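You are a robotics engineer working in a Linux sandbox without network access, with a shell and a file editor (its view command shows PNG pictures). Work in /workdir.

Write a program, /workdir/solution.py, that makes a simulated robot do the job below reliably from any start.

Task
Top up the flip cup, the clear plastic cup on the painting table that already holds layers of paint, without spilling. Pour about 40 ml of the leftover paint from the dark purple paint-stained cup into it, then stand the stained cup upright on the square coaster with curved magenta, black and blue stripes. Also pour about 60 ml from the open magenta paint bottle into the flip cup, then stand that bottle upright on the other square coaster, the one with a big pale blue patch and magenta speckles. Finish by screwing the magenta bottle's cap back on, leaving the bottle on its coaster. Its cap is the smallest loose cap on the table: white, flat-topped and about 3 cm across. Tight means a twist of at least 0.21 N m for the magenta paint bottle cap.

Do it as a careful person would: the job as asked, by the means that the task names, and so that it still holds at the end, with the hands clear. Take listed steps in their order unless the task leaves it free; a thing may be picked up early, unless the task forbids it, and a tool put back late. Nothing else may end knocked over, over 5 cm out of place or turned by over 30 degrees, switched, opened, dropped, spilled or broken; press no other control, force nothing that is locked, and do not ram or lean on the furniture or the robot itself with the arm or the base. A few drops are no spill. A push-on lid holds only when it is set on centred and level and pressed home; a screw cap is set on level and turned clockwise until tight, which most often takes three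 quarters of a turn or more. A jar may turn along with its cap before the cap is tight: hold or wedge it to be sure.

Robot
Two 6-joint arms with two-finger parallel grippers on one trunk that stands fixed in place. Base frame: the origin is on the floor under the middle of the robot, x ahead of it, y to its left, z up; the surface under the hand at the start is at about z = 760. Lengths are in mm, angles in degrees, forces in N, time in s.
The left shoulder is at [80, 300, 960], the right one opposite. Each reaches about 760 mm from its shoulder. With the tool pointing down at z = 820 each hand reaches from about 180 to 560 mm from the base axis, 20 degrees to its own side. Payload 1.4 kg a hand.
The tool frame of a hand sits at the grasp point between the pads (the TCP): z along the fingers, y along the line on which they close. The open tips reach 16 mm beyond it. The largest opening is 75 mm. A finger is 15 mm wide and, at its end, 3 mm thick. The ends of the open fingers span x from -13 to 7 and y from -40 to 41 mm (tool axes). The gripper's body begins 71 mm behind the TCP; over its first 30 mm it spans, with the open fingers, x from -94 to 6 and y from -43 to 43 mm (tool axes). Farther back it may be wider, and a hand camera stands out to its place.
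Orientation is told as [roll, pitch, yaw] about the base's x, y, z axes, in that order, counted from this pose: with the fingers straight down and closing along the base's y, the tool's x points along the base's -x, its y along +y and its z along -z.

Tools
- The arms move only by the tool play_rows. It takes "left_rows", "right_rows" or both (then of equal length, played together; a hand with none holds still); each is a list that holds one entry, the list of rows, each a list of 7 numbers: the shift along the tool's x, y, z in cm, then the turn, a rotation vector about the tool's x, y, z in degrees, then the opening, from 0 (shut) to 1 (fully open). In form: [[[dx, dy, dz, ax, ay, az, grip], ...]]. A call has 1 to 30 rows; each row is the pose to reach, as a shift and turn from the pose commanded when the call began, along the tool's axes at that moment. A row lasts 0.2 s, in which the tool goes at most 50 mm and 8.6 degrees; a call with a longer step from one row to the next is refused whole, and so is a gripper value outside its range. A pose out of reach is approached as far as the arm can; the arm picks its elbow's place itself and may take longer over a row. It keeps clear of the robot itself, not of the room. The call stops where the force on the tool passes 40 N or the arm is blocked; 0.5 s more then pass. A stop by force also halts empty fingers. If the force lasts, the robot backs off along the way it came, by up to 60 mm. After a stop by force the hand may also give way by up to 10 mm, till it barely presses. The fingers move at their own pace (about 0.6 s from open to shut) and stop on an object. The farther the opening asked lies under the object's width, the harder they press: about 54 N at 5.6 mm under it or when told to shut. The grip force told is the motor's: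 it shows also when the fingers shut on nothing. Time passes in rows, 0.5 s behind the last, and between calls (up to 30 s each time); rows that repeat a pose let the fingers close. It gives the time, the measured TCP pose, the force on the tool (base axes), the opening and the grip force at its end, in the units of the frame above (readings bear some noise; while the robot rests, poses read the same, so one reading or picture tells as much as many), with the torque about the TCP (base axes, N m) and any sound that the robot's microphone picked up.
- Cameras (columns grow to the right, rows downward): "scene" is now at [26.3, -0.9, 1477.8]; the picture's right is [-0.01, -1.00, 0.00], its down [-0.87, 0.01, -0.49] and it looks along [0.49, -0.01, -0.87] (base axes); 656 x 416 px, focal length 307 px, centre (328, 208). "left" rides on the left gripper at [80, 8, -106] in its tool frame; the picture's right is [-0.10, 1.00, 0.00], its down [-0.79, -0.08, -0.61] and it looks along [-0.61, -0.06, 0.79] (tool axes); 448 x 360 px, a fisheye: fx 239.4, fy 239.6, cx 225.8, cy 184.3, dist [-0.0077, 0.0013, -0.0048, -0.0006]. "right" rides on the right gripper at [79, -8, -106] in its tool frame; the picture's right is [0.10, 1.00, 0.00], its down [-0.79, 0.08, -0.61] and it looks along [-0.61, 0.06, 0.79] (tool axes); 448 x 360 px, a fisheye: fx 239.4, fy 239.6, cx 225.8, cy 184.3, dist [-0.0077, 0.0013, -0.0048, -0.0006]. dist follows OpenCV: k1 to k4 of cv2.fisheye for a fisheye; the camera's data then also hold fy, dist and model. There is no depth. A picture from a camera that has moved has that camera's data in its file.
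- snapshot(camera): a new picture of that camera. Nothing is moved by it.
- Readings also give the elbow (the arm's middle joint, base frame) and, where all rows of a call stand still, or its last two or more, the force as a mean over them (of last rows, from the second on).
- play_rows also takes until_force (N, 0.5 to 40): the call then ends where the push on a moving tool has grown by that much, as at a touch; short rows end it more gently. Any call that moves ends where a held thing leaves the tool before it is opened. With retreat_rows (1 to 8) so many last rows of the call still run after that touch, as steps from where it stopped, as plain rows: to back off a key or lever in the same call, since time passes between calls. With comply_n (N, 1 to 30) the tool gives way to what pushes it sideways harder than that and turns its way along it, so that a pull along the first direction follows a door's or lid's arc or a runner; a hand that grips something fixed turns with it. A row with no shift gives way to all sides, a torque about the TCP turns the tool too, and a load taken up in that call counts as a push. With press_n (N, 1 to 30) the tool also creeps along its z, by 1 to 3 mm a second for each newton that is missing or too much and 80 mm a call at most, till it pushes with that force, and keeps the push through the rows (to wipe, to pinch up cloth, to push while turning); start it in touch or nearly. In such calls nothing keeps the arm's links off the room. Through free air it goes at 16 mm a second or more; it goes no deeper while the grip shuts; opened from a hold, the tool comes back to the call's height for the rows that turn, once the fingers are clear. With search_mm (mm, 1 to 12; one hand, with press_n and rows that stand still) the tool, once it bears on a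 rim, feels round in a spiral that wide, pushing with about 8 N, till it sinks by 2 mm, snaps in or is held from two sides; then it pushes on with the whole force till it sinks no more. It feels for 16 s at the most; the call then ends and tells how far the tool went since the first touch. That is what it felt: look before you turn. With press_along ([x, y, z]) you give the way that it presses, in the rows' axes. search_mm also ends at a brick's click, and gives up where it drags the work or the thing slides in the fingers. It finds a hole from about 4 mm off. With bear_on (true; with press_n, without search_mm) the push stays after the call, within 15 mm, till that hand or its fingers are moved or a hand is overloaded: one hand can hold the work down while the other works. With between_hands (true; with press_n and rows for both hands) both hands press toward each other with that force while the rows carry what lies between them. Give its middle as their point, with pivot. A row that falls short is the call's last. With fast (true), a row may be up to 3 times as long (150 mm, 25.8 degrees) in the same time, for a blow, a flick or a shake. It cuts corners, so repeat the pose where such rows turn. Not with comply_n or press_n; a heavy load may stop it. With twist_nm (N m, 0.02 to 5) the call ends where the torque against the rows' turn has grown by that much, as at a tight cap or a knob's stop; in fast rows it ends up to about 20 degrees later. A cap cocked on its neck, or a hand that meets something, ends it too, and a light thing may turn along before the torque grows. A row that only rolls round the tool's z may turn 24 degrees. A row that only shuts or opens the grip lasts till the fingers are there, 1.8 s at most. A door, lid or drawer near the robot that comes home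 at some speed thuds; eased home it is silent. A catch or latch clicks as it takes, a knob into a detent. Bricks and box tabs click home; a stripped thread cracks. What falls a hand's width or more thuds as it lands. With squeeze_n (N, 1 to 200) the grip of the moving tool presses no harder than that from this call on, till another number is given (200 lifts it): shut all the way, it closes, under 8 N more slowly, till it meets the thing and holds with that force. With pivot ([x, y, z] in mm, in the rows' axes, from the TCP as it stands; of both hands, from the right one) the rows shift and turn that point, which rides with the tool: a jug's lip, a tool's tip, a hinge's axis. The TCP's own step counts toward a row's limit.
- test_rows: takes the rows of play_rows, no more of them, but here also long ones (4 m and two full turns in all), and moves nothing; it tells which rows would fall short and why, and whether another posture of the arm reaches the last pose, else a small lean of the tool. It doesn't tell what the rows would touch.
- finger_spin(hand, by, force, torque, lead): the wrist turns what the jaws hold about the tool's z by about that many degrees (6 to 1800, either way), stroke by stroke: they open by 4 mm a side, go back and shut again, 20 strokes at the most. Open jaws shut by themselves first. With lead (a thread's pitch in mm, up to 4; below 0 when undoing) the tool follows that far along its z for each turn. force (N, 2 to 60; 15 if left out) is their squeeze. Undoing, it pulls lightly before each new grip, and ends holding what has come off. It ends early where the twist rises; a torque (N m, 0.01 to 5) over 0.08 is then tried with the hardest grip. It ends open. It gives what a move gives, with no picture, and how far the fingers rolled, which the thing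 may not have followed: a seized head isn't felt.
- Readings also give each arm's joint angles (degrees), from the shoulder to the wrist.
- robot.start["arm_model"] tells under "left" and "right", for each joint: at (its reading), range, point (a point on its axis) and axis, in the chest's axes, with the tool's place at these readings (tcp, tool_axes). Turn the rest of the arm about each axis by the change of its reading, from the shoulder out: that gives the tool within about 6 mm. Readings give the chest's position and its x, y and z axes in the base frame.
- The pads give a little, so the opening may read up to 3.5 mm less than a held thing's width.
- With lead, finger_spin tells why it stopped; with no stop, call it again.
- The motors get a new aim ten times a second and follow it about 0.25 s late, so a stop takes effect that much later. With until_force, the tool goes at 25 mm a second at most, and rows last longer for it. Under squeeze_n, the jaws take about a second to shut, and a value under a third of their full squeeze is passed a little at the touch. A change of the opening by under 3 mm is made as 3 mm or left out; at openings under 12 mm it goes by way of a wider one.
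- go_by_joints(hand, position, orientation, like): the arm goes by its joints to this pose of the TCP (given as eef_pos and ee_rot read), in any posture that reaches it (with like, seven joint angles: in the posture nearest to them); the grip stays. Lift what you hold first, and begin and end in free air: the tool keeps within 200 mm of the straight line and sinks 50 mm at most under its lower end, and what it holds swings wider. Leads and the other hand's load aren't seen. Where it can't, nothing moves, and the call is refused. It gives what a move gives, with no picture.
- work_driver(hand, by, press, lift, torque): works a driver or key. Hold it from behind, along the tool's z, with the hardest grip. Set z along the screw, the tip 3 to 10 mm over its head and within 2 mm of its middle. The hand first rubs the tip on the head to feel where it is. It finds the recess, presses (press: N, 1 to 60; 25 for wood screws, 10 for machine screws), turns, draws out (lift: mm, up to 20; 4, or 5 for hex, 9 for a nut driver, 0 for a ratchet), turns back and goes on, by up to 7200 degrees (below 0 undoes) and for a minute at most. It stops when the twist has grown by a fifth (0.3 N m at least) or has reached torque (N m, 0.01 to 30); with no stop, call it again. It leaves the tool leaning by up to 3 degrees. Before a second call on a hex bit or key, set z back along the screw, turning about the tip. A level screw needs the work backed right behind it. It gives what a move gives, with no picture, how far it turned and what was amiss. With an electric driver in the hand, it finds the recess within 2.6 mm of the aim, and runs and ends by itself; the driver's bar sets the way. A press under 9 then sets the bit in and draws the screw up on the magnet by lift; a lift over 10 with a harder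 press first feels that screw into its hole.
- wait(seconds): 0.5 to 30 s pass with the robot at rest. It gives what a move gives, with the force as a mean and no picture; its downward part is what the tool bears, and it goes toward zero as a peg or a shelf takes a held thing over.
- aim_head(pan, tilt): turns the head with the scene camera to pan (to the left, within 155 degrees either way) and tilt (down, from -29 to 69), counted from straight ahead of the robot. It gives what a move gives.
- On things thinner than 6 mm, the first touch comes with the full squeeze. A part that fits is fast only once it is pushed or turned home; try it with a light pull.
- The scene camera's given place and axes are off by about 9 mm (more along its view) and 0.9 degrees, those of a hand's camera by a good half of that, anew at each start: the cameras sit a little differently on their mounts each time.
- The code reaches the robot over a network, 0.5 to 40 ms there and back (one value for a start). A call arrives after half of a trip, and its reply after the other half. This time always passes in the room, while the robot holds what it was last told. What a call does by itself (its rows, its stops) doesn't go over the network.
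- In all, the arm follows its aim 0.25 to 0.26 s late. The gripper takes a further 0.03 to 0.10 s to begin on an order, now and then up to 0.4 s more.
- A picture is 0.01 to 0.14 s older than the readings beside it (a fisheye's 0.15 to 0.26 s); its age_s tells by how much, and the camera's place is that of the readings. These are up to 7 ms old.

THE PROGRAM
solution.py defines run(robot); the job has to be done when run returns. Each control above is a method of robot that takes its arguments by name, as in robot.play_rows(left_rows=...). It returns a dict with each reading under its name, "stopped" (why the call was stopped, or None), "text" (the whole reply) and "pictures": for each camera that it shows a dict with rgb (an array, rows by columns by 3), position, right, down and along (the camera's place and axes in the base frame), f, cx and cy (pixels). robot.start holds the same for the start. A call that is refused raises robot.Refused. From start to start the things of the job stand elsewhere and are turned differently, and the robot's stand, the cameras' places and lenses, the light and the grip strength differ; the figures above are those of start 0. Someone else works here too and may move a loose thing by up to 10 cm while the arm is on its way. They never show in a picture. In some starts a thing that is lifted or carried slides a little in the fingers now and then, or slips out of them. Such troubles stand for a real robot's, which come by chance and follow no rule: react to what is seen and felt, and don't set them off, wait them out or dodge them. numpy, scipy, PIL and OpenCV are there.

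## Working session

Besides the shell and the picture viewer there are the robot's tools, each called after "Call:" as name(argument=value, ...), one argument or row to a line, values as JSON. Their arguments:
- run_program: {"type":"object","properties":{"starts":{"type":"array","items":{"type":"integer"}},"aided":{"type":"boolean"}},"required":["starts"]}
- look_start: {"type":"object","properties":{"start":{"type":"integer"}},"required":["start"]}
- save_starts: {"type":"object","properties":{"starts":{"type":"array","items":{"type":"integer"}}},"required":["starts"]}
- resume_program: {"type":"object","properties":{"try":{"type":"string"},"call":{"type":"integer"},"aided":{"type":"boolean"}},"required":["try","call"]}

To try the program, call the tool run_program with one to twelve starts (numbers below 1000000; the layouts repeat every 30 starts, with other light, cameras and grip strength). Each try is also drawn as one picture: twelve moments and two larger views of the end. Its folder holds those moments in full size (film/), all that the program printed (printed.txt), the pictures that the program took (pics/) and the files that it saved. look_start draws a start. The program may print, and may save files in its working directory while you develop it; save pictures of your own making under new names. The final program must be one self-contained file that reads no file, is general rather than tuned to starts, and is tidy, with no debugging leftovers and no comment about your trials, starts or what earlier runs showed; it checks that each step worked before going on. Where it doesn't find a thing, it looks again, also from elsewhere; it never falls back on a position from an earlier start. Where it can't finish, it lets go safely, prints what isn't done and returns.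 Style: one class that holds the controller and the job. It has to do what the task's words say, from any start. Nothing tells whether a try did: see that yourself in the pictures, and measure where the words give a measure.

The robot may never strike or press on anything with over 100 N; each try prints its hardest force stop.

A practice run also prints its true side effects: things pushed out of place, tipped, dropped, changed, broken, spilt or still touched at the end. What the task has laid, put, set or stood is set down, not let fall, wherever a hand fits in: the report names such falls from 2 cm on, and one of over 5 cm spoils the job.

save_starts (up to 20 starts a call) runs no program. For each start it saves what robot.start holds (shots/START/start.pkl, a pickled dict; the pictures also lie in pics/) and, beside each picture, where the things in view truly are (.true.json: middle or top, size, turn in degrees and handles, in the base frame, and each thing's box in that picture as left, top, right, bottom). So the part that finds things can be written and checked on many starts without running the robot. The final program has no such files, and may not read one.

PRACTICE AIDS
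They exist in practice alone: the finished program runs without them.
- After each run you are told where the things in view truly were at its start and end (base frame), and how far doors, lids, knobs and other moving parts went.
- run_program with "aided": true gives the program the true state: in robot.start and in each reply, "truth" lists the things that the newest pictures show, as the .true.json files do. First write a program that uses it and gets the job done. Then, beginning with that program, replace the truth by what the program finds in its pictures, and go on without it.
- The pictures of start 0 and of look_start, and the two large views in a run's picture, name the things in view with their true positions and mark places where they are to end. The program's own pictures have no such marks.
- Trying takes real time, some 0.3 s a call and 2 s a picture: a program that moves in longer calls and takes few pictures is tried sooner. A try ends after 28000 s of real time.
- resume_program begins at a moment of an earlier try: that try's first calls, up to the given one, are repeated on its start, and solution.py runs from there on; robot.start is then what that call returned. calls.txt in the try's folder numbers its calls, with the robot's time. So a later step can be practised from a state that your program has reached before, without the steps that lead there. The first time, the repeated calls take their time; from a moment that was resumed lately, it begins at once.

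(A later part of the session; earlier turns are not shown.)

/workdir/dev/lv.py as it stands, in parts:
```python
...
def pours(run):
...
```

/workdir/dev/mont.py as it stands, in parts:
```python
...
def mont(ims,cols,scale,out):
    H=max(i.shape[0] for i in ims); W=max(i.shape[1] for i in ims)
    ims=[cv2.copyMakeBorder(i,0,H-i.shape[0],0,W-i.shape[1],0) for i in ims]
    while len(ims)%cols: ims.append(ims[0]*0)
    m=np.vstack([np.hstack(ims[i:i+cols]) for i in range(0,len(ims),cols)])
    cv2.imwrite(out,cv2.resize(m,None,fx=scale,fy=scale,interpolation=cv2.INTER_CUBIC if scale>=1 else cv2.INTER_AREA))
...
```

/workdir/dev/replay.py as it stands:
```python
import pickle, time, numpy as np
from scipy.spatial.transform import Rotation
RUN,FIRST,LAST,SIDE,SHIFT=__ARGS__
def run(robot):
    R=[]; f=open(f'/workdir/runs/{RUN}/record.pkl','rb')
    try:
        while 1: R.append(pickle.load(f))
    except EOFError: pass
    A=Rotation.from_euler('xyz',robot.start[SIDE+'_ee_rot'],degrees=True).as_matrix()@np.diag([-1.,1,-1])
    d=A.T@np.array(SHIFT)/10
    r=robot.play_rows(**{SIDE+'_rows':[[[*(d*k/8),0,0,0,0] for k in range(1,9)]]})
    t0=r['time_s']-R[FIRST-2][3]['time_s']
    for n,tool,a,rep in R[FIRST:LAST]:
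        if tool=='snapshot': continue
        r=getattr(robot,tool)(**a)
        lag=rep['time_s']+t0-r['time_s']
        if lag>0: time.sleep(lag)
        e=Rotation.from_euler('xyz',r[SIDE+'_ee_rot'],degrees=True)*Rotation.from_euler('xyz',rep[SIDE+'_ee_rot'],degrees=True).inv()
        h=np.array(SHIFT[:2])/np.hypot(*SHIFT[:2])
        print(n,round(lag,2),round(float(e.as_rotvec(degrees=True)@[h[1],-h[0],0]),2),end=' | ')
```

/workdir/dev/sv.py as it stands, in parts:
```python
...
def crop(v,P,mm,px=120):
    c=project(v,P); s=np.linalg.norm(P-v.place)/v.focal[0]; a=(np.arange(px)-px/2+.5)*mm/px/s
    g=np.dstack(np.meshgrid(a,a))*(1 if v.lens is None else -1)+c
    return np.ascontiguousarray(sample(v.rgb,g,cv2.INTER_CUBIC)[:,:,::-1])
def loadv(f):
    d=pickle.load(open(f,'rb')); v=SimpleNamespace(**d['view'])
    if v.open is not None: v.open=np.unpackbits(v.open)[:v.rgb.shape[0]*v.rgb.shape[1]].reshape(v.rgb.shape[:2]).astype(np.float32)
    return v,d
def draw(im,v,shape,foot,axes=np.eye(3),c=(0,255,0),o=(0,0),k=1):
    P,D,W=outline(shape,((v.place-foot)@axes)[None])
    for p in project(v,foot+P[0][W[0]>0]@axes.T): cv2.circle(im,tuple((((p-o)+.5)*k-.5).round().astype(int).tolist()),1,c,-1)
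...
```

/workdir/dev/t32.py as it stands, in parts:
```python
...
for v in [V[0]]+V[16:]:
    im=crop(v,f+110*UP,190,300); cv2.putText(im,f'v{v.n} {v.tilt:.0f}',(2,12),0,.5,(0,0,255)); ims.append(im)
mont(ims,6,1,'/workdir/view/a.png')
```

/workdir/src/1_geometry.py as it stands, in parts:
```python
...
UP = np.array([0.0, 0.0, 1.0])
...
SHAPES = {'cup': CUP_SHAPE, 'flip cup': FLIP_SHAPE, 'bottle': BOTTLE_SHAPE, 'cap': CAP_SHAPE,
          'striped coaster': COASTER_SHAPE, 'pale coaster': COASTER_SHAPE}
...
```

```bash
cd /workdir && nproc && free -g | head -2 && ls runs | tail -30 && cat dev/lg.sh && for s in 0 2; do sh dev/lg.sh 020_start$s '  pour' 200 120; echo; done
```

```text
2
               total        used        free      shared  buff/cache   available
Mem:               3           0           3           0           0           3
015_start14
015_start15
015_start16
015_start18
015_start2
015_start6
015_start7
015_start8
015_start9
016_start1
017_start0
017_start1
017_start2
017_start3
018_start0
019_start0
019_start1
019_start2
019_start3
020_start0
020_start2
020_start4
020_start6
021_start6
022_start6
023_start6
024_start2
025_start2
026_start0
027_start0
# lg.sh run from-pattern [n]
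awk -v p="$2" '$0~p{f=1} f' /workdir/runs/$1/log.txt | grep -v '  pour \|\] look \|== release\|== take' | cut -c1-${4:-200} | head -${3:-80}
[115 148] travel right [ 340. -340. 1015.] [ -9.  -4. 100.  65.  87.  -9.]
[116 154] == stand_on left cup striped coaster
[118 155] travel right [281.5  83.1 958.6] [ 57.  14.  99.  29.  79. -14.]
[121 161] search striped coaster [42] 15 [0.  2.5] 0.92
[121 161] travel left [320.1 220.4 849.8] [-14.  14. 139.  28.  48.  86.]
[127 171]   hold cup 44 [6.1 5.5] err [-0.2 -3.1 -2.7] tilt 1.2 8 w 63.7
[127 171] search striped coaster [43] 15 [ 0.  -0.5] 0.91
[127 171] == set_down left -79
[140 184] search cup [45, 46] 15 [-0.7  1.6] 0.71
[140 184] travel right [ 340. -340. 1015.] [-9. -4. 99. 65. 86. -9.]
[141 189] travel left [ 340.  340. 1015.] [-8. -3. 98. 66. 87. -8.]
[142 195] == pour right bottle 60
[144 196] travel right [ 487.2 -193.8  883.2] [ 12.  27.  93.  35.  82. -16.]
[147 200] search bottle [48] 15 [2.2 0.5] 0.85
[147 200] == reach_for right bottle 35
[147 200] travel right [ 501.5 -198.6  868. ] [  2.  27. 142. -67.  57.  -8.]
[152 208] search bottle [49] 12 [-2.4 -2.1] 0.8
[155 214]   -> reach_for True 0s
[159 218] == plan_pour right
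[159 218]   -> plan_pour (25, 85) 0s
[159 218] travel left [544.5 165.1 977. ] [ -2.  38.  78.  48.  39. 110.]
[162 226] search flip cup [51] 15 [-0.2 -3. ] 0.5
[162 226] travel right [579.9 -95.1 972. ] [ 31.  29.  90.   4. 114. -40.]
[167 236]   hold bottle 53 [7.4 4.2] err [ 2.5 -1.3 -0.9] tilt 53.3 53 w 55.4 => err [ 3.1 -6.8 -5.8] tilt 55.7 d [ 8.1 
[167 236] search flip cup [52] 15 [-0.2 -3.3] 0.5
[239 278] travel left [ 340.  340. 1015.] [-8. -3. 98. 66. 87. -8.]
[240 284] == stand_on right bottle pale coaster
[242 285] travel left [459.7 127.8 880.4] [ 5. 45. 80. 48. 38. 17.]
[245 290] search pale coaster [90] 15 [0.  2.5] 0.85
[245 290] travel right [432.2   4.3 923.1] [ 54.  25. 130. -55. 140.   9.]
[251 300] unregistered 92 right
[251 300]   hold bottle 92 [7.3 5.6] err [ 3.8 -1.2 -6.1] tilt 0.6 6 w 55.4 => err [-1.1 -1.4  0.1] tilt 6.7 d [-7.3 -0.
[251 300] search pale coaster [91] 15 [-3.   2.5] 0.81
[253 302] search pale coaster [91, 93] 15 [-3.   2.5] 0.82
[253 302] search pale coaster [91, 93] 135 [-3.   2.5] 0.82
[253 302] == set_down right 3
[265 314] search bottle [94, 95] 15 [-0.7 -1.9] 0.78
[265 314] travel right [ 340. -340. 1015.] [ -9.  -4. 100.  65.  87.  -9.]
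[266 319] travel left [ 340.  340. 1015.] [-8. -3. 98. 66. 87. -8.]
[267 323] == close_bottle
[269 324] travel right [ 364.5 -148.8  904.7] [ 27.  18. 100.  52.  87. -18.]
[272 328] search cap [97] 15 [-1.7 -1.5] 0.67
[272 328] == reach_for right cap 18
[272 328] travel right [ 408.4 -108.3  860. ] [ 29.  20. 110.  24.  94.  10.]
[276 333] search cap [98] 12 [-1.7 -1.1] 0.67
[280 337] search cap [99] 12 [-1.3 -0.8] 0.4
[282 342]   -> reach_for True 1s
[283 344] travel right [ 340. -340. 1015.] [ -9.  -4. 100.  65.  87.  -9.]
[284 349] == steady_bottle
[286 350] travel left [356.6  67.3 892.6] [ 38.  15. 108.  33.  86.  -7.]
[289 354] search bottle [101] 15 [ 1.8 -3.6] 0.87
[289 354] == reach_for left bottle -105
[289 354] travel left [450.3  58.  871. ] [10. 66. 71. 64. 12. 67.]
[298 370] search bottle [102] 12 [-1.7 -3.2] 0.85
[304 378]   -> reach_for True 1s
[305 378] == seat_cap 80
[305 378] travel right [431.7   0.7 994.1] [ 36.  39.  48.  72.  72. -41.]
[309 387]   hold cap 103 [5.8 5.7] err [-0.7 -1.3 -0. ] tilt 0.4 0 w 30.4 => err [-1.  -1.2 -0. ] tilt 0.7 d [-0.2  0.3 
[309 387]   mouth [433.7   5.9 937. ] d [1.2 1.1 0. ] rel [-1.8 -1.5 32.5] true rel [-2.  -1.  32.5] tilts 0 0
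[315 392]   hold cap 104 [6.1 6.1] err [-0.9 -0.8  1.1] tilt 0.4 1 w 30.4 => err [-0.8 -0.5  0.9] tilt 0.3 d [-0.2 -0.1 
[315 392]   mouth [433.7   6.5 937. ] d [0.  0.7 0. ] rel [-0.5  0.5 23.4] true rel [-1.   1.  22.5] tilts 1 0
[321 398]   lowered [ 1.5  1.3 -0.3] [0.8, 1.3, 1.5] true rel [2.  2.  0.5] tilts 1 0
[328 403]   hold cap 105 [6.1 6.1] err [-0.8 -0.5 -0.1] tilt 0.7 1 w 30.4 => err [-0.8 -0.7  0.1] tilt 0.6 d [ 0.2 -0.  
[328 403]   mouth [433.8   6.2 936.7] d [ 0.1 -0.3  0. ] rel [ 1.4  1.6 36.9] true rel [ 1.   2.  36.5] tilts 1 0
[334 407]   hold cap 106 [6.2 6.1] err [-0.1 -1.5  0.4] tilt 0.2 1 w 30.4 => err [ 0.  -1.4  0.4] tilt 0.3 d [-0.2 -0.1 
[334 407]   mouth [434.2   5.9 936.7] d [ 0.4 -0.3  0. ] rel [-0.2  1.3 24.2] true rel [-1.   2.  23.5] tilts 1 0
[346 418]   lowered [ 0.6 -0.4 -9.8] [5.3, 4.3, 4.2] true rel [  0.    1.  -10.5] tilts 0 0
[347 419]   -> seat_cap [434.5   5.5 926.7] 2s
[347 419] == screw 80 0
[348 425]   swivel 0 79.8 False [-0.4  0.2 -1. ] [-5.2, -6.2, -2.8] [0.17, -0.1, 0.08] 30.4 true rel [  0.    0.  -11.5]
[351 432]   swivel 80 -79.7 False [-0.2  1.1 -1. ] [-7.2, -3.8, -3.4] [-0.05, -0.07, -0.04] 43.6 true rel [  0.    0.  -
[353 441]   swivel 0 80.4 False [ 0.7 -0.2 -1.4] [-7.8, -7.2, -0.1] [0.2, -0.05, 0.13] 30.7 true rel [  0.   -1.  -12.5]
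[356 448]   swivel 80 -80.2 False [-0.7  0.9 -1.6] [-5.2, -3.3, -3.3] [0.0, -0.07, -0.07] 43.6 true rel [  0.   -1.  -12
[358 457]   swivel 0 80.3 False [ 1.4 -0.6 -0.8] [-3.6, -5.4, 0.0] [0.15, -0.05, 0.12] 30.7 true rel [  0.    0.  -13.5]
[361 463]   swivel 80 -80.1 False [ 0.1  0.5 -0.5] [-2.9, -0.6, -0.1] [-0.05, -0.03, -0.08] 43.6 true rel [  0.    0.  -
[363 468] >> play_rows ['stopped in row 7 (right hand): the torque grew by the amount asked; the commanded pose is now t
[364 470]   swivel 0 20.0 True [-0.4  1.2 -0.3] [-2.7, -1.7, 0.4] [0.04, -0.04, -0.07] 30.7 true rel [  0.    0.  -13.5]
[367 474]   swivel 80 -19.9 False [-0.8  0.3 -0.7] [-6.3, -4.0, -3.5] [0.0, -0.08, -0.03] 43.6 true rel [  0.    0.  -13
[369 478] >> play_rows ['stopped in row 3 (right hand): the torque grew by the amount asked; the commanded pose is now t
[370 479]   swivel 0 1.7 True [-1.4  0.7 -0. ] [-3.1, -1.7, -0.2] [0.03, -0.03, -0.13] 30.7 true rel [  0.    0.  -13.5]
[373 482]   swivel 80 -1.6 False [-0.2  0.7  0.3] [-10.9, -5.9, -3.4] [-0.02, -0.09, -0.06] 43.6 true rel [  0.    0.  -
[375 485] >> play_rows ['stopped in row 3 (right hand): the torque grew by the amount asked; the commanded pose is now t
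[376 487]   swivel 0 1.3 True [-1.3  1.6  1. ] [-3.3, -1.6, -0.7] [0.03, 0.02, -0.09] 30.7 true rel [  0.    0.  -13.5] 
[376 487]   -> screw 263.37645070289693 0s
[379 491] travel right [ 340. -340. 1015.] [ -9.  -4. 100.  65.  87.  -9.]
[383 499] travel left [ 340.  340. 1015.] [-8. -3. 99. 66. 86. -8.]
[384 506] PRINT The job is done.

[108 141] travel right [ 340. -340. 1015.] [ -8.  -4. 100.  65.  87.  -7.]
[109 147] == stand_on left cup striped coaster
[111 148] travel right [347.  -15.4 859.7] [ 23.  31. 115.  23.  43. 103.]
[114 156] search striped coaster [41] 15 [-1.6  0.7] 0.95
[114 156] travel left [308.7 116.7 849.3] [  6.  15. 143.  14.  43. 104.]
[119 164]   hold cup 43 [4.6 2. ] err [-0.2 -2.4 -4.1] tilt 0.4 4 w 65.6 => err [-0.2 -1.9 -1.1] tilt 4.7 d [ 5.8 -0.   
[119 164] search striped coaster [42] 15 [-1.6  0.7] 0.62
[121 166] search striped coaster [42, 44] 15 [-1.6  0.7] 0.7
[121 166] search striped coaster [42, 44] 135 [-1.6  0.7] 0.71
[121 166] == set_down left -87
[134 179] search cup [45, 46] 15 [-0.6  1. ] 0.73
[134 179] travel right [ 340. -340. 1015.] [ -8.  -4. 100.  65.  86.  -7.]
[135 185] travel left [ 340.  340. 1015.] [-10.  -2.  97.  68.  85.  -8.]
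[136 190] == pour right bottle 60
[138 191] travel right [ 347.7 -294.5  879.2] [  0.  -4. 132.  27.  83. -13.]
[141 195] search bottle [48] 15 [4.4 0.3] 0.86
[141 195] == reach_for right bottle 43
[141 195] travel right [ 374.2 -333.7  868. ] [-34.  11. 155. -33.  17. -43.]
[145 201] search bottle [49] 12 [0.7 0.1] 0.8
[148 207]   -> reach_for True 0s
[152 212] == plan_pour right
[152 212]   -> plan_pour (45, 90) 0s
[152 212] travel left [533.7  68.4 906.4] [  8.  53.  68.  50.  37. 103.]
[155 220] search flip cup [51] 15 [ 1.4 -2.6] 0.47
[155 220] travel right [ 526.5 -136.3  969.7] [ 25.  17. 100.  15.  95. -49.]
[160 228]   hold bottle 53 [7.7 4.1] err [2.2 3.3 3. ] tilt 54.3 53 w 55.4 => err [4.9 8.9 3.5] tilt 56.8 d [-4.6 -0.  -
[160 228] search flip cup [52] 15 [ 1. -3.] 0.49
[240 273] travel left [ 340.  340. 1015.] [-10.  -2.  97.  68.  85.  -8.]
[241 279] == stand_on right bottle pale coaster
[243 280] travel left [314.2  32.3 988.7] [ 44.  10.  91.  57.  82. -14.]
[246 285] search pale coaster [94] 15 [1.4 2.7] 0.93
[246 285] travel right [364.5 -37.5 911. ] [ 23.  15. 148. -62.  39. -11.]
[251 296] unregistered 96 right
[251 296]   hold bottle 96 [7.7 5. ] err [ 0.   2.1 16.5] tilt 0.4 11 w 55.4 => err [0.3 2.6 9.2] tilt 10.4 d [ 3.3 -0. 
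[251 296] search pale coaster [95] 15 [-1.6  2.7] 0.83
[253 298] search pale coaster [95, 97] 15 [-1.6  2.7] 0.84
[253 298] search pale coaster [95, 97] 135 [1.4 2.7] 0.84
[253 298] == set_down right 75
[270 317] search bottle [98, 99] 15 [1.5 0.7] 0.8
[270 317] travel left [ 340.  340. 1015.] [-10.  -2.  97.  67.  85.  -8.]
[271 321] travel right [ 340. -340. 1015.] [ -8.  -4. 100.  65.  87.  -7.]
[272 325] == close_bottle
[274 326] travel right [ 311.5 -240.6  901.3] [ 15.   1. 121.  48.  87. -15.]
[277 330] search cap [101] 15 [-0.7 -1.2] 0.66
[277 330] == reach_for right cap 18
[277 330] travel right [ 361.  -215.1  860. ] [ 16.   3. 131.  20.  89.  -2.]
[285 337] search cap [102] 12 [-0.7 -0.9] 0.7
[288 341] search cap [103] 12 [-1.4 -1.2] 0.47
[291 346]   -> reach_for True 1s
[292 348] travel right [ 340. -340. 1015.] [ -8.  -4. 100.  65.  87.  -7.]
[293 352] == steady_bottle
[295 353] travel left [425.3  84.3 884.2] [11. 50. 70. 66. 37.  4.]
[298 358] search bottle [105] 15 [-1.2 -1.9] 0.8
[298 358] == reach_for left bottle -111
[298 358] travel left [386.5  17.7 871. ] [16. 59. 85. 58. 11. 69.]
[302 366] search bottle [106] 12 [-0.6 -1.4] 0.82
[304 371]   -> reach_for True 1s
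[305 372] == seat_cap 104
[305 372] travel right [367.5 -37.6 994.3] [ 37.  25.  70.  73.  67. -65.]
[313 384]   hold cap 107 [6.7 6.6] err [-0.1 -1.7  1.4] tilt 0.4 1 w 30.3 => err [-0.4 -2.2  1.6] tilt 1.2 d [ 0.5  0.4 
[313 384]   mouth [366.4 -33.3 937. ] d [-0.3  1.5  0. ] rel [-1.2 -2.8 32.1] true rel [-1.  -1.  30.5] tilts 1 1
[317 387]   hold cap 108 [6.5 6.3] err [ 0.8 -2.9  1.5] tilt 0.3 0 w 30.3 => err [ 0.4 -2.3  1. ] tilt 0.3 d [-0.3  0.3 
[317 387]   mouth [367.2 -33.7 937. ] d [ 0.8 -0.4  0. ] rel [-1.3  1.6 25.5] true rel [-1.   3.  24.5] tilts 0 1
[325 395]   lowered [0.3 0.4 1.1] [3.3, 1.9, 4.3] true rel [2.  1.  0.5] tilts 1 1
[332 400]   hold cap 109 [5.5 5.4] err [-0.4 -2.   0.5] tilt 0.2 0 w 30.3 => err [-0.3 -1.5  0.2] tilt 0.3 d [-0.3 -0.1 
[332 400]   mouth [366.6 -34.4 938.1] d [-0.7 -0.6  0. ] rel [-0.3  0.1 33.6] true rel [ 0.   0.  34.5] tilts 0 1
[335 403]   hold cap 110 [6.  5.9] err [-0.2 -1.4  0.8] tilt 0.2 1 w 30.3 => err [-0.3 -1.4  0.9] tilt 0.4 d [-0.1  0.1 
[335 403]   mouth [367.1 -34.8 938.1] d [ 0.5 -0.4  0. ] rel [-0.7  0.8 27.3] true rel [ 0.   0.  27.5] tilts 1 1
[348 415]   lowered [ -1.1  -0.3 -12.1] [0.4, 1.0, 7.0] true rel [  0.   -1.  -10.5] tilts 1 0
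[349 416]   -> seat_cap [365.5 -34.5 926.8] 2s
[349 416] == screw 104 24
[350 420]   swivel 24 79.8 False [ 0.2  0.5 -0.9] [-3.5, -5.6, -2.3] [0.13, -0.04, 0.13] 30.3 true rel [  0.    0.  -11.
[353 427]   swivel 104 -79.8 False [ 0.1 -0.9 -2. ] [-4.0, -2.1, -1.1] [-0.03, -0.06, -0.05] 43.2 true rel [  0.    0.  
[356 436]   swivel 24 80.3 False [2.2 1.4 1.5] [-2.5, -1.7, 0.3] [-0.01, -0.04, 0.12] 30.6 true rel [  0.    0.  -12.5] 
[359 442]   swivel 104 -79.9 False [-0.2 -0.2 -1.3] [-4.6, -2.3, -1.4] [-0.03, -0.04, -0.05] 43.5 true rel [  0.    0.  
[361 452]   swivel 24 80.0 False [ 0.2  0.2 -2.1] [-0.2, -2.4, -0.5] [0.09, -0.03, 0.12] 30.6 true rel [  0.   -1.  -13.
[364 459]   swivel 104 -80.0 False [ 0.1 -0.2 -1.5] [-3.7, -0.9, -1.5] [0.0, -0.01, -0.02] 43.5 true rel [  0.   -1.  -1
[366 464] >> play_rows ['stopped in row 8 (right hand): the torque grew by the amount asked; the commanded pose is now t
[367 466]   swivel 24 23.2 True [-2.2  0.3 -1.3] [-1.9, -0.6, -2.7] [0.02, -0.05, -0.19] 30.6 true rel [ -1.    0.  -13.
[370 470]   swivel 104 -23.3 False [-0.5 -0.3 -0.4] [-3.8, -2.0, -1.4] [-0.01, -0.03, -0.02] 43.9 true rel [ -1.    0.  
[372 474] >> play_rows ['stopped in row 3 (right hand): the torque grew by the amount asked; the commanded pose is now t
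[373 475]   swivel 24 1.1 True [-3.  -0.3 -1. ] [-2.8, 0.2, -1.4] [0.02, -0.03, -0.14] 30.6 true rel [ -1.    0.  -13.5]
[376 478]   swivel 104 -0.2 False [ 0.2  0.3 -0.5] [-4.3, -1.9, -1.5] [0.01, -0.02, -0.04] 43.9 true rel [ -1.    0.  -1
[378 482] >> play_rows ['stopped in row 3 (right hand): the torque grew by the amount asked; the commanded pose is now t
[379 483]   swivel 24 1.5 True [-2.1 -0.5 -0.9] [-2.6, -1.4, 0.6] [0.05, -0.03, -0.19] 30.6 true rel [  0.    0.  -13.5]
[379 483]   -> screw 266.0464803242492 0s
[382 487] travel right [ 340. -340. 1015.] [ -8.  -5. 100.  65.  87.  -7.]
[386 497] travel left [ 340.  340. 1015.] [-10.  -2.  98.  67.  85.  -8.]
[388 504] PRINT The job is done.
```

```bash
cd /workdir && for s in 0 2 4 6; do echo "--- $s"; grep '  pour \|== pour' runs/020_start$s/log.txt | awk '{gsub(/[\[\]]/," "); print}' | awk '{ if ($3=="==") {print ""; print $0} else printf "%s:%s(%s)=%s/%s ", $2,$5,$9,$7,$8 }'; done
```

```text
--- 0

 31 45  == pour left cup 40
119:60.(64)=5.4/4.6 120:62.(66)=5.4/4.7 121:64.(68)=5.4/4.7 122:66.(70)=5.5/4.6 123:68.(72)=5.3/4.6 124:70.(74)=5.5/4.7 125:72.(76)=5.6/4.7 126:74.(78)=5.2/4.7 127:76.(80)=5.7/4.9 128:78.(82)=10.2/4.4 129:78.(82)=17.7/4.7 130:78.(82)=24.1/4.8 131:78.(82)=24.3/4.7 132:78.(82)=29.6/4.7 133:78.(82)=29.7/4.7 134:78.(82)=31.3/4.6 135:79.(83)=33.8/4.9 136:79.(83)=34.4/5.1 137:80.(84)=34.5/5.2 137:81.(85)=35./5.2 138:82.(86)=37.8/5.4 142:82.(65)=40.9/5. 144:82.(65)=40.9/4.9 146:82.(65)=41./5. 
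 142 195  == pour right bottle 60
238:55.(53)=0.3/3.7 239:57.(55)=0.4/3.8 240:59.(56)=0.3/3.9 241:61.(59)=0.3/3.8 242:63.(60)=0.5/3.6 243:65.(62)=0.6/3.6 244:67.(64)=0.6/3.6 245:69.(66)=-0./3.6 246:71.(68)=0.5/3.5 247:73.(71)=0.5/3.5 248:75.(72)=0.5/3.5 249:77.(75)=0.8/3.5 249:79.(76)=0.6/3.5 250:81.(78)=0.4/3.5 251:83.(80)=0.6/3.5 252:85.(82)=0.7/3.4 253:87.(85)=-0./3.3 254:89.(86)=0./3.4 255:91.(88)=4.5/3.6 256:91.(88)=13.2/3.8 257:91.(88)=18.3/4.2 258:91.(88)=26.1/3.6 259:91.(88)=27.1/4.2 260:91.(88)=31./4.1 261:91.(88)=35.1/4.2 262:91.(88)=37.7/4.3 263:91.(88)=39.6/4.3 264:91.(88)=38.7/4.6 265:92.(90)=40.3/4.2 266:93.(90)=41.5/4.9 267:94.(91)=48.9/4.1 268:94.(91)=54.4/4. 272:94.(53)=66.9/3.4 274:94.(53)=67./3.3 276:94.(53)=67.6/3.3 --- 2

 31 46  == pour left cup 40
114:60.(62)=5.5/3.3 114:62.(63)=5.5/3.3 115:64.(66)=5.2/3.4 116:66.(68)=5.3/3.4 117:68.(70)=5.3/3.4 118:70.(71)=5./3.4 119:72.(74)=5./3.4 120:74.(76)=5.1/3.4 121:76.(78)=2./3.5 122:78.(80)=6.5/3.6 123:80.(82)=12.7/3.3 124:80.(82)=20.2/3.7 125:80.(82)=23.5/3.5 126:80.(82)=27.1/3.7 127:80.(82)=29.8/3.6 128:80.(82)=33.3/3.7 129:80.(82)=33.2/4. 130:81.(83)=33.4/4.1 131:82.(84)=35.4/4. 132:83.(85)=36.9/4.3 136:83.(61)=42.7/3.6 138:83.(61)=43.9/3.7 140:83.(61)=43.2/3.7 
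 136 190  == pour right bottle 60
230:55.(49)=0.8/3.6 231:57.(50)=0.1/3.6 232:59.(52)=-0.4/3.7 233:61.(55)=0.2/3.9 234:63.(56)=-0.1/3.3 235:65.(58)=-1.4/3.7 236:67.(60)=0.2/3.7 236:69.(62)=-0.3/3.6 238:71.(64)=0.5/3.4 238:73.(66)=-0.4/3.5 239:75.(68)=-0.1/3.5 240:77.(70)=-0.3/3.6 241:79.(72)=-1.7/3.6 242:81.(74)=-1.7/3.6 243:83.(76)=-1.6/3.5 244:85.(78)=-1.7/3.5 245:87.(80)=0.3/3.6 246:89.(82)=-1./3.4 247:91.(84)=-1.2/3.6 248:93.(86)=0.8/3.1 248:95.(88)=2.2/3.5 250:95.(88)=9.8/3.7 251:95.(88)=16.5/4.1 252:95.(88)=19.8/4.5 253:95.(88)=25.6/4.1 254:95.(88)=26.2/4.1 255:95.(88)=31./4.7 256:95.(88)=32.4/4.4 257:95.(88)=35.7/4.7 258:95.(88)=37.6/4.9 259:95.(88)=37.7/4.6 260:96.(89)=39.3/4.1 260:97.(90)=39.7/3.9 261:98.(91)=41.5/5.3 262:99.(92)=45.9/3.8 263:99.(92)=57.5/4.6 268:99.(49)=63.8/4.9 270:99.(49)=65.2/5.2 272:99.(49)=65.2/4.7 --- 4

 31 44  == pour left cup 40
118:60.(59)=5.8/4.4 119:62.(60)=6./4.4 120:64.(63)=6./4.4 121:66.(65)=5.9/4.3 122:68.(66)=5.9/4.4 123:70.(69)=5.9/4.4 124:72.(71)=5.9/4.4 125:74.(73)=6.1/4.4 126:76.(74)=6.1/4.4 127:78.(77)=6.4/4.5 128:80.(79)=6.3/4.4 129:82.(81)=3.7/4.5 130:84.(83)=10.6/4.6 131:84.(83)=18.9/4.6 132:84.(83)=22.6/4.4 133:84.(83)=25.1/4.5 134:84.(83)=26.3/4.6 135:85.(84)=29.6/4.4 136:85.(84)=31.2/4.6 137:85.(84)=34./4.8 138:85.(84)=35.9/5.1 139:85.(84)=36.6/5.3 140:86.(85)=37./5.3 140:87.(86)=38.2/5.3 144:87.(59)=43./5.1 146:87.(59)=43.2/4.8 149:87.(59)=43.2/5. 
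 146 197  == pour right bottle 60
238:55.(53)=0.1/4. 239:57.(55)=-0.6/4.2 240:59.(57)=-0.9/3.8 241:61.(59)=-0.4/3.9 242:63.(61)=-0.5/4. 243:65.(63)=0.3/3.9 244:67.(65)=-1.7/4.2 245:69.(67)=0.5/3.7 246:71.(69)=-1.3/4. 247:73.(71)=-3.5/3.8 248:75.(72)=-1.4/4. 248:77.(75)=0.8/3.4 250:77.(75)=-1.3/3.8 250:79.(77)=-0.6/3.7 252:81.(79)=-0.8/3.7 252:83.(81)=0.2/3.7 253:85.(82)=-0.2/3.6 254:87.(85)=-2.2/3.8 255:89.(87)=-3.2/3.7 256:91.(89)=-6.3/4.3 257:93.(91)=1.5/4.1 258:93.(91)=6.5/4.3 259:93.(91)=15.2/4.7 260:93.(91)=16.5/4.4 261:93.(91)=22.7/4.3 262:93.(91)=25.9/4.8 263:93.(91)=28.2/4.4 264:93.(91)=30.6/5.1 266:93.(91)=34.1/4.7 267:93.(91)=36./5. 268:93.(91)=39.2/4.9 269:93.(91)=38.4/5.2 269:94.(91)=37.9/5. 270:95.(93)=37.9/5.1 271:96.(94)=39.4/5. 272:97.(95)=36.4/3.3 272:98.(96)=49.7/2.3 274:98.(96)=60.3/4.3 278:98.(54)=66.3/4.7 280:98.(54)=66.1/5.3 282:98.(54)=65.9/4.7 --- 6

 31 46  == pour left cup 40
120:60.(61)=5.3/5. 121:62.(63)=5.3/5. 122:64.(64)=5.4/5.1 123:66.(67)=5.5/5.1 124:68.(69)=5.3/5.1 125:70.(71)=5.3/5.1 126:72.(73)=5.3/5.1 127:74.(75)=5.2/5.1 128:76.(76)=5.4/5.2 129:78.(79)=5.3/5.2 130:80.(80)=4.2/5.3 131:82.(83)=12.4/5. 132:82.(83)=17.7/5.3 133:82.(83)=23.1/5.4 134:82.(83)=27./5.3 136:82.(83)=28.9/5.6 137:82.(83)=29.6/5.5 137:83.(84)=32.6/5.6 138:84.(85)=34.3/6.1 139:84.(85)=34.7/6.3 140:85.(86)=36.2/6.4 141:86.(87)=38.4/6.6 145:86.(61)=40.8/6.3 147:86.(61)=41.2/6.1 150:86.(61)=41.4/6.2 
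 141 197  == pour right bottle 60
240:55.(54)=0.3/4.5 241:57.(56)=0.4/4.6 242:59.(58)=0.6/4.5 243:61.(60)=0.6/4.5 244:63.(61)=0.7/4.4 246:65.(64)=0.7/4.4 246:67.(66)=0.9/4.4 247:69.(68)=1./4.4 248:71.(70)=1.2/4.5 250:73.(72)=1./4.5 250:75.(74)=1.3/4.5 252:77.(76)=1.3/4.6 252:79.(78)=1.5/4.5 254:81.(79)=1.3/4.5 255:83.(82)=1.4/4.5 256:85.(84)=1.5/4.5 257:87.(86)=1.8/4.4 258:89.(87)=2./4.3 259:91.(90)=2.2/4.3 260:93.(92)=7.2/3.7 261:93.(92)=20.3/4.3 262:93.(92)=25./5. 263:93.(92)=30.5/5. 264:93.(92)=36.3/4.5 265:93.(92)=38.9/5.1 266:93.(92)=43.7/5.3 267:93.(92)=44./5. 268:93.(92)=47.8/4.3 269:94.(93)=47.1/5.2 270:95.(94)=51./4.4 271:96.(95)=53.9/4.4 276:96.(55)=63.6/4.6 278:96.(55)=62.9/4.7 280:96.(55)=64./4.6 
```

```bash
cd /workdir && cat dev/sv.py dev/lv.py dev/rec.py dev/sub.py; cat dev/mkreplay.py; ls dev
```

```text
import sys,pickle,glob,importlib.util,numpy as np,cv2,time
from mont import mont
np.set_printoptions(precision=1,suppress=True,linewidth=170)
src=''.join(open(f).read() for f in sorted(glob.glob('/workdir/src/[0-9]_*.py')))
exec(compile(src,'all','exec'))
NAMES={'cup':'paint stained cup','flip cup':'flip cup','striped coaster':'magenta and black coaster','bottle':'magenta paint bottle','pale coaster':'pale blue and magenta coaster','cap':'magenta paint bottle cap'}
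def surveys(pat='015*'):
    for f in sorted(glob.glob(f'/workdir/runs/{pat}/survey.pkl'),key=lambda f:int(f.split('start')[1].split('/')[0])):
        d=pickle.load(open(f,'rb')); j=PaintJob.__new__(PaintJob); j.calibration=d['cal']; j.covariance=d['cov']; j.arms=d['arms']; j.scene=d['scene']; j.things={}
        V=[d['scene']]+d['views']
        for v in V: j.place_camera(v,j.calibration); v.edges={}
        yield int(f.split('start')[1].split('/')[0]),j,V,{k:d['T'][n] for k,n in NAMES.items()}
def crop(v,P,mm,px=120):
    c=project(v,P); s=np.linalg.norm(P-v.place)/v.focal[0]; a=(np.arange(px)-px/2+.5)*mm/px/s
    g=np.dstack(np.meshgrid(a,a))*(1 if v.lens is None else -1)+c
    return np.ascontiguousarray(sample(v.rgb,g,cv2.INTER_CUBIC)[:,:,::-1])
def loadv(f):
    d=pickle.load(open(f,'rb')); v=SimpleNamespace(**d['view'])
    if v.open is not None: v.open=np.unpackbits(v.open)[:v.rgb.shape[0]*v.rgb.shape[1]].reshape(v.rgb.shape[:2]).astype(np.float32)
    return v,d
def draw(im,v,shape,foot,axes=np.eye(3),c=(0,255,0),o=(0,0),k=1):
    P,D,W=outline(shape,((v.place-foot)@axes)[None])
    for p in project(v,foot+P[0][W[0]>0]@axes.T): cv2.circle(im,tuple((((p-o)+.5)*k-.5).round().astype(int).tolist()),1,c,-1)
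def zoom(v,centre,half,k,mask=None):
    o=(np.array(centre)-half).astype(int); im=cv2.getRectSubPix(np.ascontiguousarray(v.rgb[:,:,::-1]),(2*half,2*half),tuple((o+half-.5).tolist()))
    if mask is not None:
        m=cv2.getRectSubPix(mask.astype(np.float32),(2*half,2*half),tuple((o+half-.5).tolist())); im[m<.5]=im[m<.5]*.6+np.array([70,0,0])
    return cv2.resize(im,None,fx=k,fy=k,interpolation=cv2.INTER_CUBIC),o
from sv import *
def pours(run):
    out=[]; last=None; looks={}
    for f in sorted(glob.glob(f'/workdir/runs/{run}/v*.pkl')):
        if f.endswith('look.pkl'): looks[f.split('_')[-2]]=f
        if f.endswith('pour.pkl'):
            v,d=loadv(f); v.n=int(f.split('/')[-1][1:4]); v.t=d['t']
            h=[(h,p) for h,p,w in d['held'].values() if h][0]; v.tilt=np.degrees(np.arccos((h[1][1]@h[0].axes)[2,2]))
            if last!=looks[v.camera]: last=looks[v.camera]; out.append((d['things']['flip cup'],loadv(last)[0],[]))
            out[-1][2].append(v)
    return out
if __name__=='__main__':
    ims=[]
    for run in sys.argv[2:]:
      for run in sorted(glob.glob('/workdir/runs/'+run)):
        for k,(f,v0,V) in enumerate(pours(run.split('/')[-1])):
            if str(k) not in sys.argv[1]: continue
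            g=make_gauge(v0,f); R=[]; S=[]
            for v in V:
                R.append(paint_level(g,v,50,100)); S.append(sample(v.rgb,g.wall+g.creep)[::-3,::2,::-1])
            L,C=np.array(R).T; n=len(V); i0=max(int(np.argmax(L>L[0]+1)),5)
            print(run[14:],k,'creep',g.creep,f'C {C.min():.2f}-{C.max():.2f}',' '.join(f'{v.tilt:.0f}:{l:.1f}' for v,l in list(zip(V,L))[:1]+list(zip(V,L))[i0-5:]))
            for i in [0,i0-2,i0+1,(i0+n)//2,n-4,n-1]:
                v=V[min(i,n-1)]; im=crop(v,f+85*UP,115,150); cv2.putText(im,f'{run.split("start")[1]} v{v.n} {L[min(i,n-1)]:.1f}',(2,10),0,.4,(0,0,255)); ims.append(im)
    mont(ims,12,1,'/workdir/view/a.png')
import pickle
def rec(run):
    R=[]; f=open(f'/workdir/runs/{run}/record.pkl','rb')
    try:
        while 1: R.append(pickle.load(f))
    except EOFError: return R
def tr(rep,name): return next((t for t in rep.get('truth') or [] if t['name']==name),None)
def sub(f,a,b):
    f='/workdir/src/'+f; s=open(f).read(); assert s.count(a)==1,(f,s.count(a),a); open(f,'w').write(s.replace(a,b))
def between(f,a,b,new):
    f='/workdir/src/'+f; s=open(f).read(); i=s.index(a); k=s.index(b,i) if b else len(s); open(f,'w').write(s[:i]+new+s[k:])
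import re,sys,numpy as np
T={}
for run in sys.argv[1:]:
    L=open(f'../runs/{run}/log.txt').read().split('\n'); cur=None; out=[]
    for l in L:
        m=re.match(r'\[(\d+) (\d+)\]\s+(.*)',l)
        if not m: continue
        n,t,x=int(m[1]),int(m[2]),m[3]
        if x.startswith('== pour'): cur=dict(side=x.split()[2],calls=[]); out.append(cur)
        if x.startswith('-> plan_pour'): cur['to']=float(x.split(',')[1].split(')')[0])
        if x.startswith('pour '): cur['calls'].append((n,t,x))
    for c in out:
        h=-75*np.array([np.cos(np.radians(c['to'])),np.sin(np.radians(c['to']))]); n,t,_=c['calls'][0]
        tt=float(open(f'../runs/{run}/calls.txt').read().split('\n')[n-1].split()[1])
        T[tt]=(run,n,c['calls'][-1][0],c['side'],[round(float(h[0])),round(float(h[1])),10]); print(tt,T[tt],c['calls'][0][2],c['calls'][-1][2])
s=open('replay.py').read().replace('RUN,FIRST,LAST,SIDE,SHIFT=__ARGS__',f'T={T}').replace('def run(robot):\n',"def run(robot):\n    RUN,FIRST,LAST,SIDE,SHIFT=T[min(T,key=lambda t:abs(t-robot.start['time_s']))]; print(RUN,FIRST)\n")
s=s.replace("print(n,round(lag,2),round(float(e.as_rotvec(degrees=True)@[h[1],-h[0],0]),2),end=' | ')","n>LAST-26 and print(round(float(e.as_rotvec(degrees=True)@[h[1],-h[0],0]),1),end=' ')")
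open('../solution.py','w').write(s)
_k.py
ba.pkl
base.py
c2.py
crop.py
e1.py
e2.py
e3.py
e4.py
e5.py
e6.py
e7.py
e8.py
e9.py
fake.py
kin.py
lay.py
lg.sh
lv.py
m2.py
mk.sh
mkreplay.py
mont.py
ov.py
rec.py
replay.py
src_v19
sub.py
sv.py
t1.py
t10.py
t11.py
t12.py
t13.py
t14.py
t15.py
t16.py
t17.py
t18.py
t19.py
t2.py
t20.py
t21.py
t22.py
t23.py
t24.py
t25.py
t26.py
t27.py
t28.py
t29.py
t3.py
t30.py
t31.py
t32.py
t33.py
t34.py
t35.py
t36.py
t37.py
t38.py
t39.py
t4.py
t40.py
t41.py
t5.py
t5h.py
t6.py
t7.py
t8.py
t9.py
vis.py
```

```bash
cd /workdir/dev && OMP_NUM_THREADS=1 python3 lv.py 01 '019_start0' '020_start0' | cut -c1-700; cat ../runs/019_start0/printed.txt | tail -5; ls ../runs/019_start0 | grep -v '^v[0-9]'; cat mont.py
```

```text
019_start0 0 creep [-0.8 -0. ] C 0.45-0.55 60:58.1 76:57.9 78:57.9 80:57.9 82:57.7 84:58.5 86:60.8 86:62.4 86:63.8 86:64.8 61:65.0 61:65.0 61:65.1
019_start0 1 creep [0.1 1. ] C 0.24-0.41 55:64.8 55:64.8 57:64.8 59:64.7 61:64.7 63:64.7 65:64.7 67:64.8 69:64.8 71:64.8 73:64.7 75:64.8 77:64.8 79:64.8 81:64.8 83:64.7 85:64.8 87:64.8 89:64.6 91:64.7 93:64.7 95:64.7 97:64.7 99:64.9 101:64.8 103:65.2 105:65.2 107:65.2 109:64.7 56:51.4 56:65.2 56:65.1
020_start0 0 creep [-0.7 -0.1] C 0.44-0.54 60:57.8 68:57.8 70:57.8 72:57.9 74:57.8 76:57.9 78:59.0 78:60.8 78:62.3 78:62.3 78:63.5 78:63.6 78:63.9 79:64.5 79:64.6 80:64.7 81:64.8 82:65.4 60:66.2 60:66.1 60:66.2
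020_start0 1 creep [-0.3  1. ] C 0.33-0.49 55:66.4 83:66.4 85:66.4 88:66.3 89:66.3 91:67.3 91:69.3 91:70.4 91:72.2 91:72.4 91:73.2 91:74.1 91:74.7 91:75.1 91:74.9 92:75.3 93:75.5 94:77.1 94:78.3 56:81.0 56:81.0 56:81.1
The job is done.
calls.txt
film
film.png
log.txt
pics
printed.txt
solution.py
import sys,pickle,cv2,numpy as np,glob
def load(f):
    d=pickle.load(open(f,'rb'))
    if 'view' in d: d={'pic':d['view'],'cam':d['view']['camera']}
    im=d['pic']['rgb'][:,:,::-1]
    if d['cam']!='scene': im=im[::-1,::-1]
    return np.ascontiguousarray(im)
def mont(ims,cols,scale,out):
    H=max(i.shape[0] for i in ims); W=max(i.shape[1] for i in ims)
    ims=[cv2.copyMakeBorder(i,0,H-i.shape[0],0,W-i.shape[1],0) for i in ims]
    while len(ims)%cols: ims.append(ims[0]*0)
    m=np.vstack([np.hstack(ims[i:i+cols]) for i in range(0,len(ims),cols)])
    cv2.imwrite(out,cv2.resize(m,None,fx=scale,fy=scale,interpolation=cv2.INTER_CUBIC if scale>=1 else cv2.INTER_AREA))
if __name__=='__main__':
    run,cols,scale=sys.argv[1],int(sys.argv[2]),float(sys.argv[3])
    d=glob.glob(f'/workdir/runs/{run}*')[0]
    ims=[]
    for n in sys.argv[4:]:
        f=glob.glob(f'{d}/v{int(n):03d}_*.pkl')[0]; im=load(f)
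        cv2.putText(im,f.split('/')[-1][:-4],(3,12),0,.4,(0,255,255)); ims.append(im)
    mont(ims,cols,scale,'/workdir/view/a.png')
```

View /workdir/view/a.png

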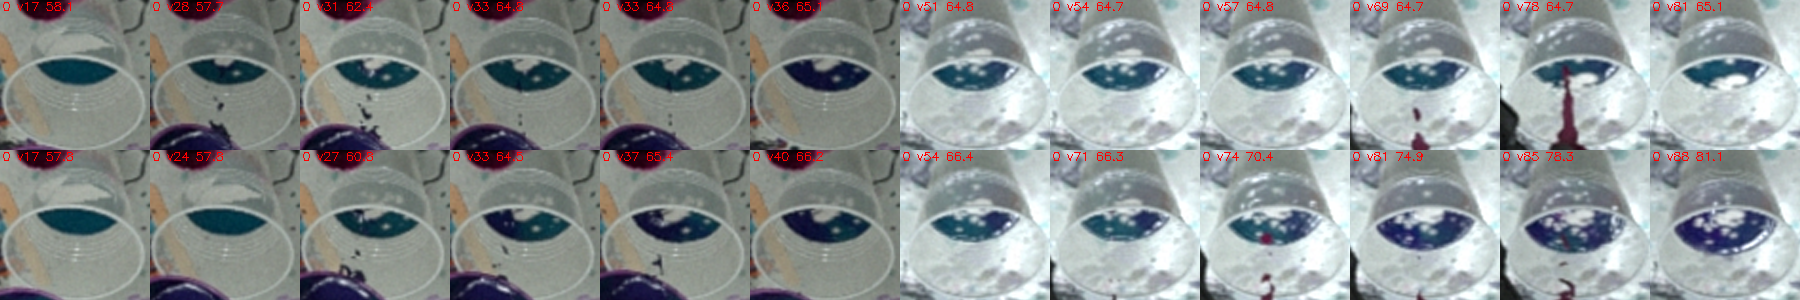

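```bash
cd /workdir/dev && cat > t42.py <<'E'
from lv import *
ims=[]
for run,ns in (('019_start0',(51,66,69,72,75,77,78,79,81)),('020_start0',(54,72,73,74,76,78,82,85,88))):
    f,v0,V=pours(run)[1]
    for v in V:
        if v.n in ns:
            im=crop(v,f+80*UP,150,200)[::-1,::-1].copy(); cv2.putText(im,f'v{v.n} {v.tilt:.0f}',(2,10),0,.4,(0,0,255)); ims.append(im)
mont(ims,9,1,'/workdir/view/a.png')
E
OMP_NUM_THREADS=1 python3 t42.py
```

```text
(no output)
```

View /workdir/view/a.png

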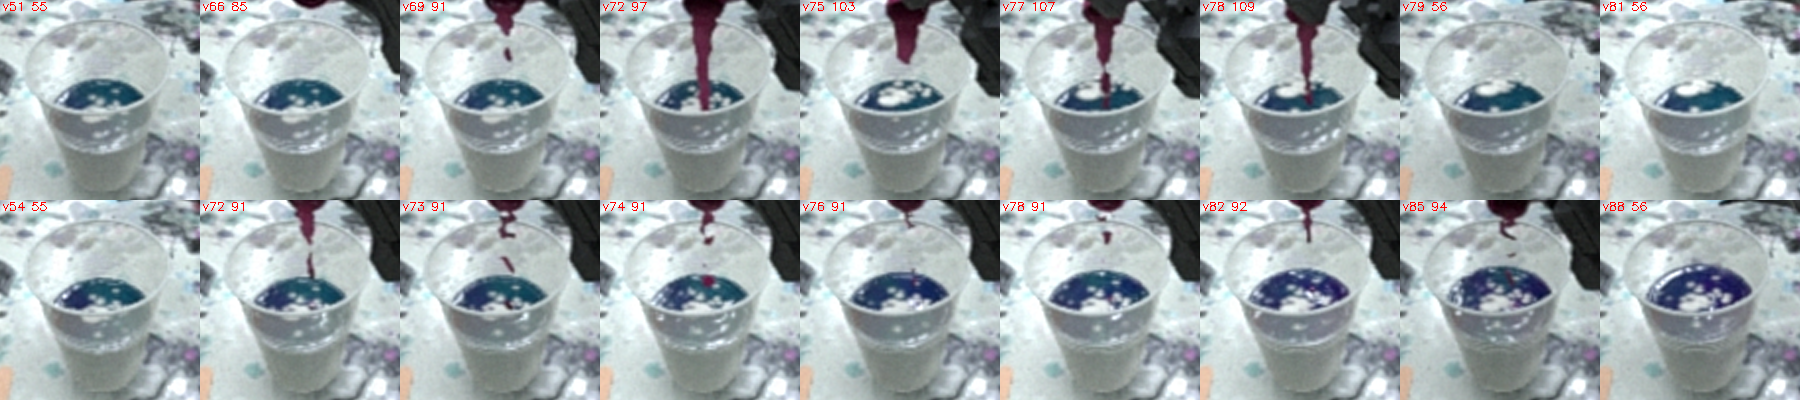

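```bash
cd /workdir/dev && grep -h 'hold \(cup\|bottle\)' ../runs/019*/log.txt ../runs/020*/log.txt | cut -c1-190; cat > t43.py <<'E'
from sv import *
ims=[]
for run,ns in (('020_start0',(52,53)),('020_start2',(52,53)),('020_start2',(95,96))):
    for n in ns:
        v,d=loadv(glob.glob(f'/workdir/runs/{run}/v{n:03d}_*')[0])
        h,(p,A),w=[x for x in d['held'].values() if x[0]][0]
        v2,d2=loadv(glob.glob(f'/workdir/runs/{run}/v{ns[1]+1:03d}_*')[0])
        h2=[x for x in d2['held'].values() if x[0]][0][0]
        im=cv2.resize(np.ascontiguousarray(v.rgb[:,:,::-1]),None,fx=1.4,fy=1.4)
        draw(im,v,SHAPES[h.name],p+A@h.foot,A@h.axes,(0,255,0),k=1.4)
        draw(im,v,SHAPES[h.name],p+A@h2.foot,A@h2.axes,(0,255,255),k=1.4)
        ims.append(im[::-1,::-1])
mont(ims[0::2]+ims[1::2],3,1,'/workdir/view/a.png')
E
OMP_NUM_THREADS=1 python3 t43.py
```

```text
[60 116]   hold cup match 0.58 dfoot [-4.6 -0.  -3.2] rot [ 0.  -4.8  0. ]
[114 168]   hold cup match 0.49 dfoot [0. 0. 0.] rot [0. 0. 0.]
[155 234]   hold bottle match 0.55 dfoot [ 2.4 -0.  -1.7] rot [ 0.   4.7 -0. ]
[234 296]   hold bottle match 0.76 dfoot [-4.   0.   5.5] rot [-0.  -4.7 -0. ]
[63 118]   hold cup match 0.63 dfoot [-2.   0.  -0.2] rot [ 0.  -2.4 -0. ]
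[120 171]   hold cup match 0.54 dfoot [5.9 0.  6. ] rot [-0.   7.7 -0. ]
[163 238]   hold bottle match 0.84 dfoot [-4.1 -0.   1. ] rot [-0.   0.5  0. ]
[248 306]   hold bottle match 0.79 dfoot [0. 0. 1.] rot [ 0.  -0.4  0. ]
[63 114]   hold cup match 0.68 dfoot [ 0.4 -0.   3.6] rot [-0.   3.2  0. ]
[118 165]   hold cup match 0.6 dfoot [-4.2 -0.  -6.9] rot [-0.  -4.2  0. ]
[167 235]   hold bottle match 0.77 dfoot [-5.2  0.   3.2] rot [-0.  -1.1  0. ]
[244 296]   hold bottle match 0.79 dfoot [-2.1  0.   8.1] rot [ 0.  -5.5  0. ]
[61 115]   hold cup match 0.61 dfoot [-2.2 -0.  -2.3] rot [-0.  -1.9 -0. ]
[118 170]   hold cup match 0.55 dfoot [ 1.4 -0.   1. ] rot [-0.   1.1  0. ]
[165 240]   hold bottle match 0.71 dfoot [11.9  0.  -4.6] rot [ 0.   4.6 -0. ]
[250 309]   hold bottle match 0.61 dfoot [-10.   0.   1.] rot [-0.  -3.7 -0. ]
[65 117]   hold cup 16 [6.3 4.1] err [-1.6 -0.8  1.3] tilt 59.6 60 w 64.0 => err [ 0.5 -2.  -0.8] tilt 56.0 d [6.2 0.  8.6] 7.2
[127 171]   hold cup 44 [6.1 5.5] err [-0.2 -3.1 -2.7] tilt 1.2 8 w 63.7
[167 236]   hold bottle 53 [7.4 4.2] err [ 2.5 -1.3 -0.9] tilt 53.3 53 w 55.4 => err [ 3.1 -6.8 -5.8] tilt 55.7 d [ 8.1  0.  -4.2] 4.7
[251 300]   hold bottle 92 [7.3 5.6] err [ 3.8 -1.2 -6.1] tilt 0.6 6 w 55.4 => err [-1.1 -1.4  0.1] tilt 6.7 d [-7.3 -0.   3.9] -6.6
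[59 110]   hold cup 16 [6.8 5.6] err [ 0.6 -1.   0.2] tilt 59.7 60 w 66.0 => err [ 2.4 -0.8 -2.1] tilt 58.0 d [1.2 0.  4.7] 2.3
[119 164]   hold cup 43 [4.6 2. ] err [-0.2 -2.4 -4.1] tilt 0.4 4 w 65.6 => err [-0.2 -1.9 -1.1] tilt 4.7 d [ 5.8 -0.   1.3] 5.1
[160 228]   hold bottle 53 [7.7 4.1] err [2.2 3.3 3. ] tilt 54.3 53 w 55.4 => err [4.9 8.9 3.5] tilt 56.8 d [-4.6 -0.  -2. ] 3.3
[251 296]   hold bottle 96 [7.7 5. ] err [ 0.   2.1 16.5] tilt 0.4 11 w 55.4 => err [0.3 2.6 9.2] tilt 10.4 d [ 3.3 -0.  17.1] -10.7
[64 115]   hold cup 16 [6.5 6.3] err [-1.8  0.9  2.4] tilt 59.4 58 w 64.4
[132 173]   hold cup 47 [5.9 3.8] err [-0.4  5.4 -5.5] tilt 0.5 3 w 63.2 => err [-0.1  4.3 -1.3] tilt 3.0 d [ 2.1 -0.  -4. ] -2.5
[171 236]   hold bottle 56 [6.8 4.4] err [ 2.8 -0.1  2.2] tilt 53.8 53 w 55.4 => err [ 1.7 -5.6 -1.7] tilt 55.5 d [ 8.3 -0.  -8.2] 6.1
[267 307]   hold bottle 101 [8.2 6.4] err [1.7 5.1 1.8] tilt 1.0 8 w 55.4 => err [ 0.8 -1.5  0.2] tilt 8.0 d [ 0.2 -0.   5. ] -7.8
[64 117]   hold cup 16 [6.7 5.2] err [-1.2 -0.1  0.5] tilt 58.9 59 w 65.7 => err [-0.2  1.5 -0.4] tilt 58.4 d [-1.   0.   1.9] 1.0
[127 174]   hold cup 45 [6.8 6.8] err [-1.   0.8 -0.9] tilt 1.2 2 w 65.4
[166 238]   hold bottle 54 [7.3 6.1] err [ 1.   1.9 -0.7] tilt 53.6 53 w 56.4 => err [-0.2  5.1  3.4] tilt 54.3 d [-4.1  0.  -4.5] 1.0
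[248 304]   hold bottle 92 [7.2 6.8] err [-0.4  1.6  7. ] tilt 0.8 1 w 56.3
```

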